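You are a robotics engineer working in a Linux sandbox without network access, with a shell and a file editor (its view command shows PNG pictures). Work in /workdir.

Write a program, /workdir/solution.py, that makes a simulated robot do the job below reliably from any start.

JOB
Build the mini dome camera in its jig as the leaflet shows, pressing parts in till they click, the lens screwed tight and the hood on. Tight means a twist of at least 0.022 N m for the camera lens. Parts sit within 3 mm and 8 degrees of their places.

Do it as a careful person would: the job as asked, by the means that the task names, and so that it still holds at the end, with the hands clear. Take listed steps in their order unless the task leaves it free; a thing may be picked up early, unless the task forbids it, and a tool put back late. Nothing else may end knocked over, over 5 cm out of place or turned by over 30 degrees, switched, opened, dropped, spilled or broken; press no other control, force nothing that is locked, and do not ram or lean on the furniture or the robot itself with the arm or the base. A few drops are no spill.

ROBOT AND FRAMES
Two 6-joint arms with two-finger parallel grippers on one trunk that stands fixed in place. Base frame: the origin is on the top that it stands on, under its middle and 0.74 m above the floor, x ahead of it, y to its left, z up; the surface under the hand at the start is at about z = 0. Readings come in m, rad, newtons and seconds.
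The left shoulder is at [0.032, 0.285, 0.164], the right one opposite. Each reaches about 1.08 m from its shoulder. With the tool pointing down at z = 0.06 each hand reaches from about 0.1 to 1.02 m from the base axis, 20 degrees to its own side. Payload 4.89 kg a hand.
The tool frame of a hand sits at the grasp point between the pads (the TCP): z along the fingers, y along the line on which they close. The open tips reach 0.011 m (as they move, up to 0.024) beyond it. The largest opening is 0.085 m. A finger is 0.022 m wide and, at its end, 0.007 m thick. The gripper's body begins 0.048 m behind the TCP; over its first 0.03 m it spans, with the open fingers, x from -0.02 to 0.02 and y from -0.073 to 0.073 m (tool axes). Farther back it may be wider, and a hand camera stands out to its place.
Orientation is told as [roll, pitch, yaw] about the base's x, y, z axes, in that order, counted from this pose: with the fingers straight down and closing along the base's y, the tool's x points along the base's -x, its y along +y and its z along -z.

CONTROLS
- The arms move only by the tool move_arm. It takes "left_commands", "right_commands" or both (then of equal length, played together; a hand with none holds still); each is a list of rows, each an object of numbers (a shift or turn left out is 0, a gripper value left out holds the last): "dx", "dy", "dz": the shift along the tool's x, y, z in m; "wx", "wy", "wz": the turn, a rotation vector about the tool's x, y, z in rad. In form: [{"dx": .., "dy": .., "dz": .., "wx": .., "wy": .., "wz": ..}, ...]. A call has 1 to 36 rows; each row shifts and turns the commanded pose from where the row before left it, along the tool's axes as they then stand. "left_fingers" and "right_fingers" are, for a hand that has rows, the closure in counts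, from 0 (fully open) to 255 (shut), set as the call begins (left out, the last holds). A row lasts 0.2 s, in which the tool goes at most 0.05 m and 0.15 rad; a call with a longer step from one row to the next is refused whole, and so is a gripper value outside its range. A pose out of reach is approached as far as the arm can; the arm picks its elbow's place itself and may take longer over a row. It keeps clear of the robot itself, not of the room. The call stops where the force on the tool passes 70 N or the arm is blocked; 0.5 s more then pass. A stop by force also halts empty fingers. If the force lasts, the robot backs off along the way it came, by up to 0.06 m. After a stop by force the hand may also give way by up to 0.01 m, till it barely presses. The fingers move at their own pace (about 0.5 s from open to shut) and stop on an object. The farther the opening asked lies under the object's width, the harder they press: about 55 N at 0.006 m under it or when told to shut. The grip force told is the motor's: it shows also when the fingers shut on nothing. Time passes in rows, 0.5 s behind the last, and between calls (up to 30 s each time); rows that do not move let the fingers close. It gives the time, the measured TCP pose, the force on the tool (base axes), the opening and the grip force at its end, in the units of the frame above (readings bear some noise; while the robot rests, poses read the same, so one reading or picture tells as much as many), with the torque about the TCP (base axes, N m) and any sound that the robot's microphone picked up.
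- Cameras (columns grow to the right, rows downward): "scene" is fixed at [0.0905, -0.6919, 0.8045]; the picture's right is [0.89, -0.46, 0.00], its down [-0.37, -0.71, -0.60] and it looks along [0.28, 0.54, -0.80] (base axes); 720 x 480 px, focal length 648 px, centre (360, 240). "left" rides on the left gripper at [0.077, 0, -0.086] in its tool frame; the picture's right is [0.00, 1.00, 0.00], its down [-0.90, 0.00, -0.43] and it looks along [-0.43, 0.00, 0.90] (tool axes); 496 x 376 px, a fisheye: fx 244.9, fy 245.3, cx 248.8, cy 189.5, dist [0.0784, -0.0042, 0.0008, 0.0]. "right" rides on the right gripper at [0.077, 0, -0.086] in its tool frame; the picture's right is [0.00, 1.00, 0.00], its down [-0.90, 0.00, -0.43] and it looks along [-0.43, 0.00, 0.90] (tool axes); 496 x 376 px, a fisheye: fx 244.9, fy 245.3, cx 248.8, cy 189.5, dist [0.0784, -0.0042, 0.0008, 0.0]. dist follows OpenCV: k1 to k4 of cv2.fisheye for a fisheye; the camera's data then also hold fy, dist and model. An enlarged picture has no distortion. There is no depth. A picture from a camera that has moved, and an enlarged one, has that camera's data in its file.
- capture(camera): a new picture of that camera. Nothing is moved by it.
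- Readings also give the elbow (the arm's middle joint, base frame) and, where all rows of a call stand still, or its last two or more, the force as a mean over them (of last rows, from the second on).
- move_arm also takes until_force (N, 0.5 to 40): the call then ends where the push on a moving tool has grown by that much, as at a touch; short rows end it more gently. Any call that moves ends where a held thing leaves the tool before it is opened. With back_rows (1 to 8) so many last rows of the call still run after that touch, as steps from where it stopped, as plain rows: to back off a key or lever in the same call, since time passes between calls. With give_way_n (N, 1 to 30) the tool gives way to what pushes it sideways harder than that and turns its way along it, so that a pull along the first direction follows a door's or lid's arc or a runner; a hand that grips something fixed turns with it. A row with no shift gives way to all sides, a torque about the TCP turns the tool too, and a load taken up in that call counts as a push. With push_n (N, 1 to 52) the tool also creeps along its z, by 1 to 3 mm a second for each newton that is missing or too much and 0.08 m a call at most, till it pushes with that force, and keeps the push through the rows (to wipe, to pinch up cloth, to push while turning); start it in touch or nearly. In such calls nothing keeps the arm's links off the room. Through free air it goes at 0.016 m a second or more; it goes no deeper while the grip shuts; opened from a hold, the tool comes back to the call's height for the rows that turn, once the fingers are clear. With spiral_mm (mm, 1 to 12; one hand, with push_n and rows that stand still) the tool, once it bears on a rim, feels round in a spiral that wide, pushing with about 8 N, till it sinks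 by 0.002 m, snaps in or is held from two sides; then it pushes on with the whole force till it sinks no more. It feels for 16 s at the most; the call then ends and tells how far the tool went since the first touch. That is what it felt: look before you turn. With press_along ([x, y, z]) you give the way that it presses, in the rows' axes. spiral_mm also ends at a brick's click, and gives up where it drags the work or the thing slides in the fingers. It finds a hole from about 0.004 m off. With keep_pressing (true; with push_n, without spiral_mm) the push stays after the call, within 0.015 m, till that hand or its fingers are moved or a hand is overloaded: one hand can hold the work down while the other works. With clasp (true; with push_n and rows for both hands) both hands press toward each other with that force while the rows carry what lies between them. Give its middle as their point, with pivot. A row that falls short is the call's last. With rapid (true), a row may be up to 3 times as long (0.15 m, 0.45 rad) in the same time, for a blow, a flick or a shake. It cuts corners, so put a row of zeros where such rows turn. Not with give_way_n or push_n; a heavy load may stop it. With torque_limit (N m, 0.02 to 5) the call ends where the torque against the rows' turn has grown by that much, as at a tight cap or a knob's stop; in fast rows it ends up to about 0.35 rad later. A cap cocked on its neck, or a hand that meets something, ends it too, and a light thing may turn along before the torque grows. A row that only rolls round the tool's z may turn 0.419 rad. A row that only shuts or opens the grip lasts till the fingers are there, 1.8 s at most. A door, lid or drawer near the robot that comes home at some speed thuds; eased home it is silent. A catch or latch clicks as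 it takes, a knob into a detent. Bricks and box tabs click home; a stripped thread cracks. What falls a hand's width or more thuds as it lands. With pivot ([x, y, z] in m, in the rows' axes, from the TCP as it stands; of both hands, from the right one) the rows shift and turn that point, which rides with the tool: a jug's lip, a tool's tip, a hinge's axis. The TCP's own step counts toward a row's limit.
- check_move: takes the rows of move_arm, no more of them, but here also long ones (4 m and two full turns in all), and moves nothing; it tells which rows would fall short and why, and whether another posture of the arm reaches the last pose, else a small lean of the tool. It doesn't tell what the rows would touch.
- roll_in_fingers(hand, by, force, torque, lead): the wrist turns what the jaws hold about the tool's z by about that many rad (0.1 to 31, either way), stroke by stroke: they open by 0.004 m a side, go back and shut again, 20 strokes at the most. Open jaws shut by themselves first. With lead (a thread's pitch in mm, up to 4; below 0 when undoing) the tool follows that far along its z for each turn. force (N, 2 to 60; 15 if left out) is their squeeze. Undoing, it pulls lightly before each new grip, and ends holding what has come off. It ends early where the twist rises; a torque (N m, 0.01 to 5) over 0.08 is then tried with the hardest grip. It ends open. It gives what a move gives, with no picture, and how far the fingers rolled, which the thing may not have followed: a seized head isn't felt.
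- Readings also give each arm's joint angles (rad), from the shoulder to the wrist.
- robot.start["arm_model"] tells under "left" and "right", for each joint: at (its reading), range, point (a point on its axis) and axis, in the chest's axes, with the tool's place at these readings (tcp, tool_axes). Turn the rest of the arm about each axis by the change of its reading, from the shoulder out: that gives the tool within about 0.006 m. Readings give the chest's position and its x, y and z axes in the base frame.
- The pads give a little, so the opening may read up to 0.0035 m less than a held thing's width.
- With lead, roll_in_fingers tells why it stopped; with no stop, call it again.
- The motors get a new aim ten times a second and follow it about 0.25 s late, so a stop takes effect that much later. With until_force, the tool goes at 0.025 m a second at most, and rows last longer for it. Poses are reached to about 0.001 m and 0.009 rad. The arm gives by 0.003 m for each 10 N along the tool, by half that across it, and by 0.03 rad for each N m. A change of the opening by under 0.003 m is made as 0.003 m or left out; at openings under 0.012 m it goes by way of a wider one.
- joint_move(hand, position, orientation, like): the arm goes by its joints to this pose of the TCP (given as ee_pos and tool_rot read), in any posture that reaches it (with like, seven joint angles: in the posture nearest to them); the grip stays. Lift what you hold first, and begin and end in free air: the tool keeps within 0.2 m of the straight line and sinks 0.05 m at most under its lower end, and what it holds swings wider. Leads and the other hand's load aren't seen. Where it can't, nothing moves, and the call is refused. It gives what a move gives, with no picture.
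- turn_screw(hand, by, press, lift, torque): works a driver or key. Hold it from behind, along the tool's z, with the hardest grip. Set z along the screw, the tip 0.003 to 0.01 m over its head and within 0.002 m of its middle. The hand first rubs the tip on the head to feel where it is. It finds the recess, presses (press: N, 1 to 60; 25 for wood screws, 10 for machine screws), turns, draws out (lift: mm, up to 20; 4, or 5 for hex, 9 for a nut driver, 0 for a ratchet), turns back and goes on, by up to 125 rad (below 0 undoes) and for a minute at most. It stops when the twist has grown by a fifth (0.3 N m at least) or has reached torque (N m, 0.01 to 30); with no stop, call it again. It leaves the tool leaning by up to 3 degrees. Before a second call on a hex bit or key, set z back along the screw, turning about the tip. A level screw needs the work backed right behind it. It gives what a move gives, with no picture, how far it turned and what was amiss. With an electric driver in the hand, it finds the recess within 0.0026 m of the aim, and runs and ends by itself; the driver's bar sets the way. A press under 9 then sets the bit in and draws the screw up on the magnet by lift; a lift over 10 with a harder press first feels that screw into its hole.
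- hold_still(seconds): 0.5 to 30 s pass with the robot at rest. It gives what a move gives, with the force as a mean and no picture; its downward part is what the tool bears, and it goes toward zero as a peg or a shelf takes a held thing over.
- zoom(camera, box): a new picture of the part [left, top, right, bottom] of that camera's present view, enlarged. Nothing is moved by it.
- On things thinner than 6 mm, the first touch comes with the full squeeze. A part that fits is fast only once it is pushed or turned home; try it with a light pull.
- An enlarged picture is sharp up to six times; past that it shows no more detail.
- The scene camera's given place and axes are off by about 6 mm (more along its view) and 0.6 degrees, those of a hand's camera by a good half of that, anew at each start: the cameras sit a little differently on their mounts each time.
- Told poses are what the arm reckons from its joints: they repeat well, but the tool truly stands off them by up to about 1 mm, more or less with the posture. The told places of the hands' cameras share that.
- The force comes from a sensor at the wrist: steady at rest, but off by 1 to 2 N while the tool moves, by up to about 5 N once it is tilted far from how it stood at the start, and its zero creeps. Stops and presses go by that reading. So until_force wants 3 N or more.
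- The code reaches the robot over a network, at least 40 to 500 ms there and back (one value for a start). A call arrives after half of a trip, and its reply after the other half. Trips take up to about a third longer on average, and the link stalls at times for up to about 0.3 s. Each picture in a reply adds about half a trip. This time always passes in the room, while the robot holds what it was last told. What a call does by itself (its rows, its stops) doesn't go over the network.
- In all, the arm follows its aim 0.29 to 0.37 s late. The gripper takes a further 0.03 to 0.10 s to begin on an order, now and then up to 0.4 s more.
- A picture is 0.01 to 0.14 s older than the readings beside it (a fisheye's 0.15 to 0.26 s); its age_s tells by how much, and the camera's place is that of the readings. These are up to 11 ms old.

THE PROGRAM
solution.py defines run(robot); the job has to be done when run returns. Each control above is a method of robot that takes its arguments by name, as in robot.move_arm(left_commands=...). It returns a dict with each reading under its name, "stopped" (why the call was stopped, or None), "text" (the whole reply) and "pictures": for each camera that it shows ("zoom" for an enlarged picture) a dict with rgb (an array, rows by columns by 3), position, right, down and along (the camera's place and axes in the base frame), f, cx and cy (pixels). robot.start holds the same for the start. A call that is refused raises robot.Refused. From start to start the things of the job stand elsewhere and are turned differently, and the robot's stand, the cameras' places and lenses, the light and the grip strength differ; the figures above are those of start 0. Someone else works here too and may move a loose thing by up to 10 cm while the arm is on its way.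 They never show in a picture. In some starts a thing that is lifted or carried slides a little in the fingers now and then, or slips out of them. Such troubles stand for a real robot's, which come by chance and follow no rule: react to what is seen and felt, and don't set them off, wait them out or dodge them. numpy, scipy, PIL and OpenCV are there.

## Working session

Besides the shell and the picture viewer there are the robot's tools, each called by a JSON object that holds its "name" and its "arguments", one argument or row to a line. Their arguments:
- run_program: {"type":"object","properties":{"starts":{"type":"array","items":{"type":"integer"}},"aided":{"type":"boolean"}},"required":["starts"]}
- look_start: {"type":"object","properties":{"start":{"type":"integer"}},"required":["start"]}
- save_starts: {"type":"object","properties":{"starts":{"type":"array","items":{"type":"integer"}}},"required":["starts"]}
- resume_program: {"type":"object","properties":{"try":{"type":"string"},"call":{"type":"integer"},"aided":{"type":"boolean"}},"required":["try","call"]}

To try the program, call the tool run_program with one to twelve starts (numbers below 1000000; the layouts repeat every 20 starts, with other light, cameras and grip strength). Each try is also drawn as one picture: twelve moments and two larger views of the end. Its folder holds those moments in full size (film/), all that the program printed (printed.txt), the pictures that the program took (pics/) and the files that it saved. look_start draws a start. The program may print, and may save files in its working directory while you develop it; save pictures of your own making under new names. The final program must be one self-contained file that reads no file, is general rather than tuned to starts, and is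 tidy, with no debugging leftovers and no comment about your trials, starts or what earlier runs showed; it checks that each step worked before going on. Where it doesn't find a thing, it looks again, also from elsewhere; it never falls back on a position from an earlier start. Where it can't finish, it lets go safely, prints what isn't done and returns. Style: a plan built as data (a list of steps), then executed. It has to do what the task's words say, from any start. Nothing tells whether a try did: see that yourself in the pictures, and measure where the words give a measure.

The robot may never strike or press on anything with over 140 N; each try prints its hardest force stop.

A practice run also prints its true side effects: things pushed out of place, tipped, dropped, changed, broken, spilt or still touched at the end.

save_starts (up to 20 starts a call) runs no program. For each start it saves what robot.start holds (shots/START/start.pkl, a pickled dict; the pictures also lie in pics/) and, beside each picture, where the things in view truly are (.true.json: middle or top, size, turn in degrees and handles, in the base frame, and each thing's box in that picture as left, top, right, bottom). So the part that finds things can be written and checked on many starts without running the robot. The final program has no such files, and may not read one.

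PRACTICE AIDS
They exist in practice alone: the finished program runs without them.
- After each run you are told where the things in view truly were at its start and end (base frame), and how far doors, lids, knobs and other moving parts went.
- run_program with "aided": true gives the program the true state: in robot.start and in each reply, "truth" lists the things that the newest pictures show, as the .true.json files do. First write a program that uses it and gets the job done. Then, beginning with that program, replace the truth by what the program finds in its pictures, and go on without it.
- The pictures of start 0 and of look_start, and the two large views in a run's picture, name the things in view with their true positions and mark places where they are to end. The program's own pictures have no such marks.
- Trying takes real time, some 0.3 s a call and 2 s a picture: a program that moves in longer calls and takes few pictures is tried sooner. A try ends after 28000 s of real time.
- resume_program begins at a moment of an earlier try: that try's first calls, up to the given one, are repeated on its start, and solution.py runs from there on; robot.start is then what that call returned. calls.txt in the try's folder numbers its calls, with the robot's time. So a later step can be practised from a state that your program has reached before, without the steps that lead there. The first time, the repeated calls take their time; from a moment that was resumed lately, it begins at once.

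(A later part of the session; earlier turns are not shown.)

```bash
cd /workdir/dev; wc -l *.py | tail -40
```

```text
   197 a_geometry.py
   148 b_kit.py
     4 build.py
   270 c_view.py
    19 ck.py
   210 d_arms.py
    12 data.py
   204 e_bench.py
     4 ed.py
    23 exp.py
    14 exp_lens.py
    30 exp_lib.py
   217 f_grips.py
   114 fit_all.py
    23 fit_base.py
    47 fitdims.py
   295 g_job.py
    11 gr.py
   266 h_assembly.py
     9 lg.py
    46 lib0.py
    29 meas.py
    11 meas2.py
    12 names.py
    10 ov.py
    23 r.py
    42 tail_collect.py
   121 tail_dev.py
    22 tail_reach.py
    15 test_cal.py
    17 test_cal2.py
    37 test_plan.py
    32 test_survey.py
    47 tools.py
    14 tz.py
    25 tz2.py
  2620 total
```

```bash
cd /workdir/dev; cat g_job.py
```

```text
# ---------------------------------------------------------------- looking for parts

CLEAR = 0.11          # hands and what they hold travel above this height
STAND_OFF = 0.085     # a hand looks from this far back before it takes a part
SURVEYS = (           # for each look over the bench: the hands' x, the left hand's stops in y, the right hand's
    (0.42, (0.36, 0.15), (-0.48, -0.27, -0.06)),
    (0.46, (0.66, 0.46, 0.26, 0.05), (-0.68, -0.38, -0.16)),
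    (0.57, (0.55, 0.33, 0.11), (-0.55, -0.33, -0.11)),
)


class Setback(Exception):
    """A step went wrong and has to be begun again."""


def backed(tool, by):
    return tool @ pose(-by * Z)


class Scout:
    """Moves the hands over the bench and finds things with their cameras."""

    def __init__(self, robot):
        self.readings = dict(robot.start, clicks=0)
        self.arms = [Arm(robot, self.readings, side) for side in ("left", "right")]
        self.bench = Bench()
        self.surveys = cycle(SURVEYS)

    def check_grip(self, arm):
        part = arm.part
        if part and not arm.gripping:
            self.bench.last_seen[part] = apply(arm.tool @ arm.hold, part.shape.middle) * [1, 1, 0]
            arm.part = None
            raise Setback(f"the {part.name} slipped out of the fingers")

    def travel(self, arm, goal, opening=None):
        """Goes up, across and down, over the parts and clear of the leaflet and the shoulders."""
        points = hand_points(round(arm.opening, 2))
        if arm.part:
            points = np.vstack([points, apply(arm.hold, arm.part.shape.corners)])
        for height in np.arange(CLEAR, 0.35, 0.04):
            ends = [shifted(end, max(0.0, height - apply(end, points)[:, 2].min()) * Z) for end in (arm.tool, goal)]
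            way = arm.way([*ends, goal])
            way[1:-1] = [shifted(tool, arm.outward(tool)) for tool in way[1:-1]]
            if self.bench.leaflet is None or all(self.bench.behind_leaflet(apply(tool, points)).max() < -4 * MM for tool in way):
                break
        arrived = arm.follow(way, opening=opening)
        self.check_grip(arm)
        if not arrived:
            arm.blocked.append(goal)
            raise Setback(f"the {arm.side} arm didn't get through")

    def park(self, arm):
        spot = tool_down([0.5, 0.36 * arm.sign, 0.6])
        if distance(arm.tool, spot) > 0.02:
            self.travel(arm, spot)

    def lead(self, arm):
        """Gives one arm the bench to itself."""
        self.park(self.arms[arm is self.arms[0]])

    def survey(self):
        """For each arm, pictures of its half of the bench; each time from other places."""
        x, *stops = next(self.surveys)
        views = {arm: [] for arm in self.arms}
        for arm, line in zip(self.arms, stops):
            self.lead(arm)
            for y in line:
                self.travel(arm, tool_down([x, y, 0.36]), WIDE_OPEN)
                views[arm] += [arm.look([x + ahead, y, 0], 0.135) for ahead in (-0.17, 0.03)]
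        return views

    def set_up(self):
        """Finds the base and the parts, and learns how each hand's camera sits."""
        views = self.survey()
        for arm in self.arms:
            arm.board_colour = board_colour([view.rgb for view in views[arm]])
            for view in views[arm]:
                view.board_colour = arm.board_colour
        everything = sum(views.values(), [])
        base, _ = self.bench.find_base(everything)
        if base is None:
            raise Setback("the base is nowhere to be seen")
        for arm in self.arms[::-1]:
            base = self.calibrate(arm, base)
            for view in views[arm]:
                view.camera = view.told @ arm.mount
        self.bench.places[BASE] = base
        self.bench.find_fixtures(everything)
        for thorough in (False, True):
            for parts in LOOK_ALIKES:
                self.bench.spot(parts, everything, thorough)

    def calibrate(self, arm, base):
        self.lead(arm)
        middle, views = base[:3, 3], []
        level = min(np.arange(-1.5, 1.5, 0.1), key=lambda yaw: strain(arm, tool_down(middle + 0.2 * Z, yaw)))
        for height, yaw, radius in ((0.29, 0, 0.1), (0.117, -2, 0.075), (0.117, 0, 0.075), (0.117, 2, 0.075)):
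            self.travel(arm, tool_down(middle + height * Z, level + yaw))
            views.append(arm.look(middle, radius))
        mount, base, support = fit_mount(views, base)
        if support < 0.62:
            raise Setback(f"the {arm.side} camera doesn't show the base clearly")
        arm.mount = mount
        return base

    def viewpoints(self, arm, point, back, along):
        """Two tool poses from which the arm's camera sees a point from different sides, best along a direction."""
        options, chosen = [], []
        for lean, way, yaw in product((0, 0.25, 0.5), circle(1, 0, count=8), np.arange(-2.5, 3, 0.5)):
            tool = backed(pose(point, turn(lean * way) @ tool_down(point, yaw)[:3, :3]), back)
            points = apply(tool, hand_points(WIDE_OPEN))
            if (lean or way[0] == 1) and points[:, 2].min() > 0.095 and self.bench.behind_leaflet(points).max() < -0.015:
                options.append((tool, unit(apply(tool, arm.camera_on_tool[:3, 3]) - point)))
        for _ in range(2):
            costs = [(abs(angle_between(sight, Z) - 0.5) + 0.1 * tool[0, 0] + 0.2 * angle_between(tool[:3, 2], -Z)
                      + sum(2 * max(0.0, 0.8 - angle_between(sight, before)) for _, before in chosen)
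                      + 1.5 * (1 - abs(sight @ along)), (tool, sight)) for tool, sight in options]
            view = cheapest(costs, lambda option: (strain(arm, option[0]), option))[1]
            chosen += [view] if view else []
        return [tool for tool, _ in chosen]

    def views_of(self, point, radius, arm=None, back=0.115, along=np.zeros(3)):
        arm = arm or self.arms[int(point[1] < self.bench.places[BASE][1, 3] + 0.02)]
        self.lead(arm)
        views = []
        for tool in self.viewpoints(arm, point, back, along):
            self.travel(arm, tool, WIDE_OPEN)
            views.append(arm.look(point, radius))
        return views

    def identify(self, part, point):
        """Looks closely at a point, and notes the exact pose of the part, or of a look-alike, that lies there."""
        bench = self.bench
        kin = [each for parts in LOOK_ALIKES if part in parts for each in parts if each not in bench.fitted]
        here = {each: bench.places[each] for each in kin
                if each in bench.places and np.linalg.norm(bench.middle(each) - point) < each.shape.radius}
        for each in here:
            bench.lose(each)
        axis = here[part][:3, 2] * [1, 1, 0] if part is MICROPHONE and here else np.zeros(3)
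        views = self.views_of(point, part.shape.radius + 0.025, along=axis)
        fits = {part: bench.fit(part, views, point, True, here.get(part))}
        if fits[part][1] < SURE:
            fits.update({each: bench.fit(each, views, point, True, here.get(each)) for each in kin if each is not part})
        winner = max(fits, key=lambda each: fits[each][1] + 0.05 * (each is part))
        if fits[winner][1] > FOUND:
            if winner in bench.places:
                bench.last_seen[part] = bench.middle(winner)
            bench.places[winner] = bench.level_off(winner, fits[winner][0])

    def search(self, part):
        """Looks for a part round where it was last or else all over the bench, and closely at what resembles it."""
        bench = self.bench
        kin = [each for parts in LOOK_ALIKES if part in parts for each in parts if each not in bench.fitted]
        if part in bench.last_seen:
            views, doubles = self.views_of(bench.last_seen.pop(part), 0.14, back=0.28), []
        else:
            views, doubles = sum(self.survey().values(), []), [bench.middle(each) for each in kin if each in bench.places]
        bench.spot(kin, views, True)
        points = [bench.middle(part)] if part in bench.places else []
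        for point in [*points, *bench.clues_to(part, views)[:4], *doubles]:
            self.identify(part, point)
            if part in bench.places:
                return
        bench.last_seen.pop(part, None)

    def locate(self, part):
        """Finds a loose part's exact pose."""
        if part in self.bench.places:
            self.identify(part, self.bench.middle(part))
        for _ in range(2):
            if part not in self.bench.places:
                self.search(part)
        if part not in self.bench.places:
            raise Setback(f"the {part.name} is nowhere to be seen")


# ---------------------------------------------------------------- handling parts

LIGHT, FIRM = 3.3 * MM, 7 * MM    # grips, by how far the fingers aim under a part's width


class Hands(Scout):
    """Takes parts, passes them on and sets them down."""

    def close_on(self, stance, part):
        """From just behind a stance, moves in and shuts the fingers on the part."""
        arm, grip, tool = stance.arm, stance.grip, stance.tool
        near = backed(tool, 12 * MM)
        if arm.feel_to(near, 8):
            arm.settle(near)
            arm.feel_to(tool)
        if distance(arm.tool, tool) < 2.5 * MM:
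            arm.set_opening(grip.width - LIGHT)
            if arm.gripping and arm.opening < grip.width + 2 * MM:
                hold = inverse(arm.tool) @ stance.place
                arm.part, arm.grip, arm.hold = part, grip, shifted(hold, (inverse(grip.tool) - hold)[1, 3] * Y)
                return
        else:
            arm.blocked.append(tool)
        self.withdraw(arm, grip.openings[1])
        raise Setback(f"the fingers didn't get round the {part.name}")

    def withdraw(self, arm, opening):
        arm.set_opening(opening)
        arm.part = None
        arm.play([{"dz": -0.016}] * 4)

    def take(self, stance, part):
        arm, bench = stance.arm, self.bench
        self.lead(arm)
        self.travel(arm, backed(stance.tool, STAND_OFF), stance.grip.openings[1])
        view = arm.look(bench.middle(part), part.shape.radius + 0.02)
        place, merit = match(part.shape, [stance.place], lattice(3 * MM, 0.5 * MM), [view], UNMOVED, bench.bodies(without=[part]))
        if merit < GLIMPSED:
            raise Setback(f"the {part.name} isn't where it was")
        self.close_on(Stance(arm, stance.grip, place), part)
        del bench.places[part]
        arm.move(shifted(arm.tool, 0.04 * Z), stride=0.008)
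        self.check_grip(arm)

    def check_hold(self, arm):
        """Looks how the part sits in the fingers: as it was taken, or plainly slid or swung."""
        part, shape = arm.part, arm.part.shape
        view = arm.look(apply(arm.tool @ arm.hold, shape.middle), shape.radius + 0.02).relative_to(arm.tool)
        self.check_grip(arm)
        steady = refine(shape, arm.hold, [view], (1.5 * MM, 0.4 * MM, 0.7 * MM, 0.01, 0.015, 0.01), 2 * MM)
        pads = pose((tip_length(arm.opening) - 3 * MM) * Z)
        swung = [pads @ spin(angle, Y) @ inverse(pads) @ arm.hold for angle in np.arange(-0.45, 0.46, 0.09)]
        down = unit(-arm.tool[2, :3] * [1, 0, 1])
        slides = np.array([by * down + aside * np.cross(down, Y) for by in np.arange(-6, 10, 0.5) for aside in (-0.6, 0, 0.6)])
        slid, merit = match(shape, swung, slides * MM, [view], (MM, 0.4 * MM, MM, 0.02, 0.1, 0.02))
        moved = view.project(apply(slid, shape.corners)) - view.project(apply(steady[0], shape.corners))
        shows = np.linalg.norm(moved, axis=1).max() * view.pixel_size(slid[:3, 3]) > MM
        arm.hold = slid if shows and merit > max(0.65, steady[1] + 0.07) else steady[0]

    def hand_over(self, give, receive):
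        giver, taker, part = give.arm, receive.arm, give.arm.part
        self.travel(giver, give.place @ inverse(giver.hold))
        self.travel(taker, backed(receive.tool, 0.06), receive.grip.openings[1])
        self.check_hold(giver)
        place = giver.tool @ giver.hold
        view = taker.look(apply(place, part.shape.middle), part.shape.radius + 0.02)
        view.bodies.append(giver.fingers)
        seen, _ = refine(part.shape, place, [view], (MM, MM, MM, 0.02, 0.02, 0.02), 2.5 * MM)
        self.close_on(Stance(taker, receive.grip, seen @ inverse(give.place) @ receive.place), part)
        self.withdraw(giver, give.grip.openings[1])
        self.park(giver)

    def set_down(self, arm, tool):
        """Lowers what the hand holds until it rests, with the tool at about this pose, and lets go."""
        self.travel(arm, shifted(tool, 15 * MM * Z))
        arm.feel_to(shifted(tool, -3 * MM * Z), 4)
        self.bench.places[arm.part] = arm.tool @ arm.hold
        self.withdraw(arm, arm.grip.openings[1])

    def free_hands(self):
        """Sets whatever is still in a hand on a free spot."""
        for arm in self.arms:
            self.check_grip(arm)
            if arm.part:
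                self.lead(arm)
                spot, shape = self.bench.free_spot(arm.part), arm.part.shape
                lowest = max(tip_length(arm.opening), apply(arm.hold, shape.corners)[:, 2].max())
                offset = apply(arm.hold, shape.middle) * [1, 1, 0] + lowest * Z
                tools = [tool_down(spot, yaw) @ pose(-offset) for yaw in np.arange(-1.5, 1.6, 0.5)]
                self.set_down(arm, min(tools, key=lambda tool: strain(arm, tool)))

    def set_aside(self, part):
        """Moves a part whose pose is known to a free spot; tells whether there is a way to."""
        stances = route_aside(self.bench, part, self.arms)
        if stances:
            self.take(stances[0], part)
            self.set_down(stances[1].arm, stances[1].place @ inverse(stances[1].arm.hold))
        return bool(stances)

    def fetch(self, part, end):
        """Gets the part into the hand that can set it at the end; gives the stance in which to do so."""
        self.locate(part)
        for other in list(self.bench.lying_on(part)):
            self.locate(other)
            if other in self.bench.lying_on(part) and self.set_aside(other):
                self.locate(part)
        stances = route(self.bench, part, end, self.arms)
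        if (not stances or angle_between(stances[-1].tool[:3, 2], -Z) > 0.3) and self.set_aside(part):
            self.locate(part)
            stances = route(self.bench, part, end, self.arms)
        if not stances:
            raise Setback(f"no grip on the {part.name} is free")
        self.take(stances[0], part)
        if len(stances) > 2:
            self.hand_over(*stances[1:3])
        return stances[-1]
```

```bash
cd /workdir/dev; cat h_assembly.py
```

```text
# ---------------------------------------------------------------- building the camera

ATTEMPTS = 8          # at each step
TIGHT = 0.022         # the twist on the lens, in N m


@dataclass(frozen=True)
class Step:
    """How a part goes in. Heights are in mm above its seat."""
    part: Part
    then: tuple           # the Builder's methods that check it and make it fast
    clear: float          # above this height it can touch nothing
    mouth: float          # here it enters what guides it
    inside: float = 2.3   # below this height it has surely done so
    drop: float = 0.0     # it is let go here, as the fingers can't follow it farther
    push: float = 0.0     # the force, in N, with which it is pushed home in the grip
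    clicks: bool = True
    thumb: tuple = ()     # the height, and the opening, at which fingertips can press on it


class Gauge:
    """Tells the twist on a thread from the wrist's noisy readings, against those of easy turning."""

    def __init__(self, idle):
        self.easy, self.readings = list(idle), list(idle)

    def twists(self, count):
        return np.array(self.readings[-count:]) - np.mean(self.easy[-30:])

    @property
    def resists(self):
        return self.twists(2).max() > 0.6 * TIGHT

    @property
    def tight(self):
        return self.twists(8).mean() > TIGHT

    def note(self, reading):
        if not self.resists:
            self.easy.append(reading)
        self.readings.append(reading)


class Builder(Hands):
    """Fits parts to the base."""

    def __init__(self, robot):
        super().__init__(robot)
        self.fitter = None      # the arm that set the last part in
        self.clicks_due = 0     # clicks, less pops, that are heard if all that is fitted holds

    @property
    def clicked(self):
        return self.readings["clicks"] >= self.clicks_due

    def check_base(self, arm):
        """Looks where exactly the base stands, as seen from this hand in this posture."""
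        bench = self.bench
        mark = CIRCUIT_BOARD if CIRCUIT_BOARD in bench.fitted and arm.part is not HOOD else BASE
        view = arm.look(bench.middle(mark), mark.shape.radius + 5 * MM)
        held = [(arm.part.shape, arm.tool @ arm.hold)] if arm.part else []
        fits = [refine(mark.shape, bench.places[mark] @ spin(yaw), [view], UNMOVED, 2.5 * MM, bench.bodies(without=[mark]) + held)
                for yaw in ([0] if mark is BASE else [0, -0.06, 0.06, -0.12, 0.12])]
        place, _ = best([(fits[0][0], 1.06 * fits[0][1]), *fits[1:]])
        change = place @ inverse(bench.places[mark])
        for part in bench.fitted:
            bench.places[part] = change @ bench.places[part]

    def press(self, arm, most, lowest, till_click=True):
        """Presses down ever harder till it clicks or the tool is as low, or the force as high, as it may be; then eases off."""
        for _ in range(16):
            if (till_click and self.clicked) or arm.load[2] > most - 1.5 or arm.tool[2, 3] < lowest:
                break
            arm.bear(min(most, arm.load[2] + 6))
        for _ in range(4):
            if arm.load[2] > 4 or np.linalg.norm(arm.load[:2]) > 3:
                arm.bear(1)

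    def insert(self, step):
        """Fetches the part and sets it into its seat."""
        part, bench = step.part, self.bench
        lift = pose((step.drop + 1.1) * MM * Z) if step.drop else np.eye(4)
        stance = self.fetch(part, bench.places[BASE] @ part.seat @ lift)
        arm, seat = stance.arm, inverse(bench.places[BASE]) @ stance.place @ inverse(lift)

        def tool_at(height):
            return shifted(bench.places[BASE] @ seat, height * MM * Z) @ inverse(arm.hold)

        def height():
            return (arm.tool @ arm.hold - bench.places[BASE] @ seat)[2, 3] / MM

        def inside(margin=0.0):
            return height() < step.inside + margin or (step.clicks and self.clicked)

        self.clicks_due = self.readings["clicks"] + step.clicks
        if step.push > 5:
            arm.set_opening(arm.grip.width - FIRM)
        self.travel(arm, tool_at(step.clear + 12))
        for _ in range(3):
            self.check_hold(arm)
            self.check_base(arm)
            arm.move(tool_at(step.clear + 10))
            if arm.feel_to(tool_at(step.mouth + 2), 4):
                arm.settle(tool_at(step.mouth + 2))
                arm.feel_to(tool_at(step.drop or -2), 4)
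            self.check_grip(arm)
            if step.push and not inside():
                arm.feel_round()
            if inside(0.6):
                break
            arm.move(shifted(arm.tool, (step.clear + 12 - height()) * MM * Z), stride=0.008)
        else:
            raise Setback(f"the {part.name} doesn't go into its seat")
        if step.push:
            self.press(arm, step.push, tool_at(-3)[2, 3], step.clicks)
        self.withdraw(arm, arm.grip.openings[1])
        self.fitter, bench.places[part] = arm, bench.places[BASE] @ seat
        bench.fitted.append(part)
        for each in self.arms:
            each.blocked.clear()

    def inspect(self, step):
        """Looks whether the part lies in its seat; if not, it counts as loose again."""
        part, bench = step.part, self.bench
        seat, others = bench.places[part], bench.bodies(without=[part])
        views = self.views_of(bench.middle(part), max(0.03, part.shape.radius + 0.012), self.fitter)
        seated = refine(part.shape, seat, views, (MM, MM, MM, 0.015, 0.015, 0.1), 2 * MM, others)
        guesses = [pose(seat[:3, 3], rotation) for rotation in [seat[:3, :3], *leaning_turns(seat[:3, :3], (0.1, 0.3))]]
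        astray, merit = match(part.shape, guesses, lattice(8 * MM, MM, np.arange(0, step.mouth + 4, 2) * MM), views, RESTING, others)
        place, merit = best([seated, (astray, merit - 0.06)])
        lean = angle_between(place[:3, 2], Z)
        rise = (place - seat)[2, 3] + lean * part.shape.radius
        if merit < GLIMPSED or distance(place, seat) > 2.5 * MM or lean > 0.06 or rise > 2.9 * MM:
            bench.fitted.remove(part)
            bench.places[part] = place
            raise Setback(f"the {part.name} doesn't lie in its seat")

    def over_axis(self, arm, point, opening, yaws):
        """The upright tool pose, at the easiest of some yaws, that has the fingertips at a point."""
        return min((tool_down(point + tip_length(opening) * Z, yaw) for yaw in yaws), key=lambda tool: strain(arm, tool))

    def click(self, step):
        """Presses the part home till it clicks, or else has twice borne the whole force and shows in its seat."""
        for _ in range(2):
            if not self.clicked:
                pressed = self.thumb(step)
                if not self.clicked:
                    self.inspect(step)
                    if not pressed:
                        raise Setback(f"the fingertips didn't get onto the {step.part.name}")

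    def thumb(self, step):
        """Presses on the part with the fingertips; tells whether they met it at the height that is due."""
        arm, (height, opening) = self.fitter, MM * np.array(step.thumb)
        yaws = turn_between(np.eye(4), self.bench.places[BASE])[2] + np.pi / 4 * np.array([-3, -1, 1, 3])
        tool = self.over_axis(arm, apply(self.bench.places[step.part], height * Z), opening, yaws)
        self.lead(arm)
        self.travel(arm, shifted(tool, 45 * MM * Z), opening)
        if arm.feel_to(shifted(tool, 5 * MM * Z)):
            arm.settle(shifted(tool, 5 * MM * Z))
            arm.feel_to(shifted(tool, -2 * MM * Z), 4)
        met = distance(arm.tool, tool) < 3 * MM
        if met:
            self.press(arm, 52, tool[2, 3] - 4 * MM)
        arm.play([{"dz": -0.018}] * 3)
        return met

    def stroke(self, arm, gauge, push):
        """Turns what the fingers hold bit by bit, more slowly once it resists, till it is tight or the stroke ends."""
        turned = 0.0
        while turned < 1.35 and not gauge.tight:
            roll = 0.035 if gauge.resists else 0.138
            arm.bear(push, roll)
            gauge.note(arm.twist)
            turned += roll

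    def screw(self, step):
        """Turns the lens in with a light grip, bearing on it so that the base doesn't turn along."""
        arm, width = self.fitter, step.part.pinches[0].width * MM
        level = self.over_axis(arm, apply(self.bench.places[step.part], 5.3 * MM * Z), width, np.arange(-1.5, 1.6, 0.25))
        start, loose = level @ spin(-0.7), width + 8 * MM
        self.travel(arm, shifted(start, 20 * MM * Z), loose)
        self.check_base(arm)
        start[:2, 3] = self.bench.places[step.part][:2, 3]
        arm.feel_to(shifted(start, 3 * MM * Z))
        arm.settle(shifted(start, 3 * MM * Z))
        gauge = Gauge(arm.twists_at_rest(20))
        for number in range(24):
            arm.feel_to(start)
            arm.set_opening(width - 2.5 * MM)
            if not arm.gripping:
                break
            self.stroke(arm, gauge, push=7 if number else 0)
            if gauge.tight:
                break
            arm.set_opening(loose)
            start[:2, 3] = arm.tool[:2, 3]
            arm.move(shifted(arm.tool, 3 * MM * Z), shifted(start, 3 * MM * Z))
        self.withdraw(arm, loose)
        if not gauge.tight:
            raise Setback(f"the {step.part.name} doesn't get tight")

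    def square_up(self, _):
        """Sets the base straight in its jig, by closing the fingers loosely round its gland."""
        arm, board = self.fitter, self.bench.board
        yaws = turn_between(np.eye(4), board)[2] + np.array([0, np.pi])
        tool = self.over_axis(arm, self.bench.places[BASE][:3, 3] + board[:3, :3] @ [69 * MM, 0, 1.8 * MM], 10 * MM, yaws)
        self.travel(arm, shifted(tool, 20 * MM * Z), 32 * MM)
        arm.feel_to(tool)
        if distance(arm.tool, tool) < 2 * MM:
            for opening in (22, 16, 10):
                arm.set_opening(opening * MM)
        self.withdraw(arm, 32 * MM)

    def carry_out(self, step):
        self.free_hands()
        if BASE not in self.bench.places:
            self.set_up()
        if step.part not in self.bench.fitted:
            self.insert(step)
        for action in step.then:
            getattr(self, action)(step)

    def clear_away(self):
        self.free_hands()
        for arm in self.arms:
            self.park(arm)


PLAN = [
    Step(RING, ("inspect",), clear=8.5, mouth=8.5, inside=12, drop=8.5, clicks=False),
    Step(CIRCUIT_BOARD, ("inspect", "click"), clear=17, mouth=12, push=6, thumb=(1.9, 22)),
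    Step(MICROPHONE, ("click",), clear=5, mouth=4, push=18, thumb=(14.1, 0)),
    Step(SPEAKER, ("click",), clear=5, mouth=4, push=18, thumb=(13.2, 0)),
    Step(POWER_MODULE, ("click",), clear=6, mouth=5, push=18, thumb=(17.1, 0)),
    Step(PAN_RING, ("click",), clear=8, mouth=5, inside=3, push=18, thumb=(6, 0)),
    Step(EYEBALL, ("click",), clear=20, mouth=8.2, inside=5, push=18, thumb=(28.8, 0)),
    Step(SENSOR, ("click",), clear=7, mouth=6, inside=4, push=18, thumb=(16.9, 0)),
    Step(LAMP, ("inspect", "click"), clear=11, mouth=11, inside=9, drop=1.8, push=4, clicks=False, thumb=(10.9, 0)),
    Step(LENS, ("inspect", "screw", "click"), clear=5, mouth=5, inside=3.2, drop=2.3, clicks=False, thumb=(15.6, 0)),
    Step(LINER, ("inspect", "click"), clear=50, mouth=25, inside=20, push=8, clicks=False, thumb=(50.3, 0)),
    Step(HOOD, ("click", "square_up"), clear=69, mouth=6, push=32, thumb=(37, 64)),
]


def persist(action, robot):
    """Begins an action again after each setback; tells whether it came to its end."""
    for _ in range(ATTEMPTS):
        try:
            action()
            return True
        except (Setback, robot.Refused) as setback:
            print(f"Setback: {setback}.")
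    return False


def run(robot):
    builder = Builder(robot)
    for number, step in enumerate(PLAN):
        if not persist(lambda: builder.carry_out(step), robot):
            print("Not done:", ", ".join(later.part.name for later in PLAN[number:]))
            break
        print(f"The {step.part.name} is in.")
    persist(builder.clear_away, robot)
```

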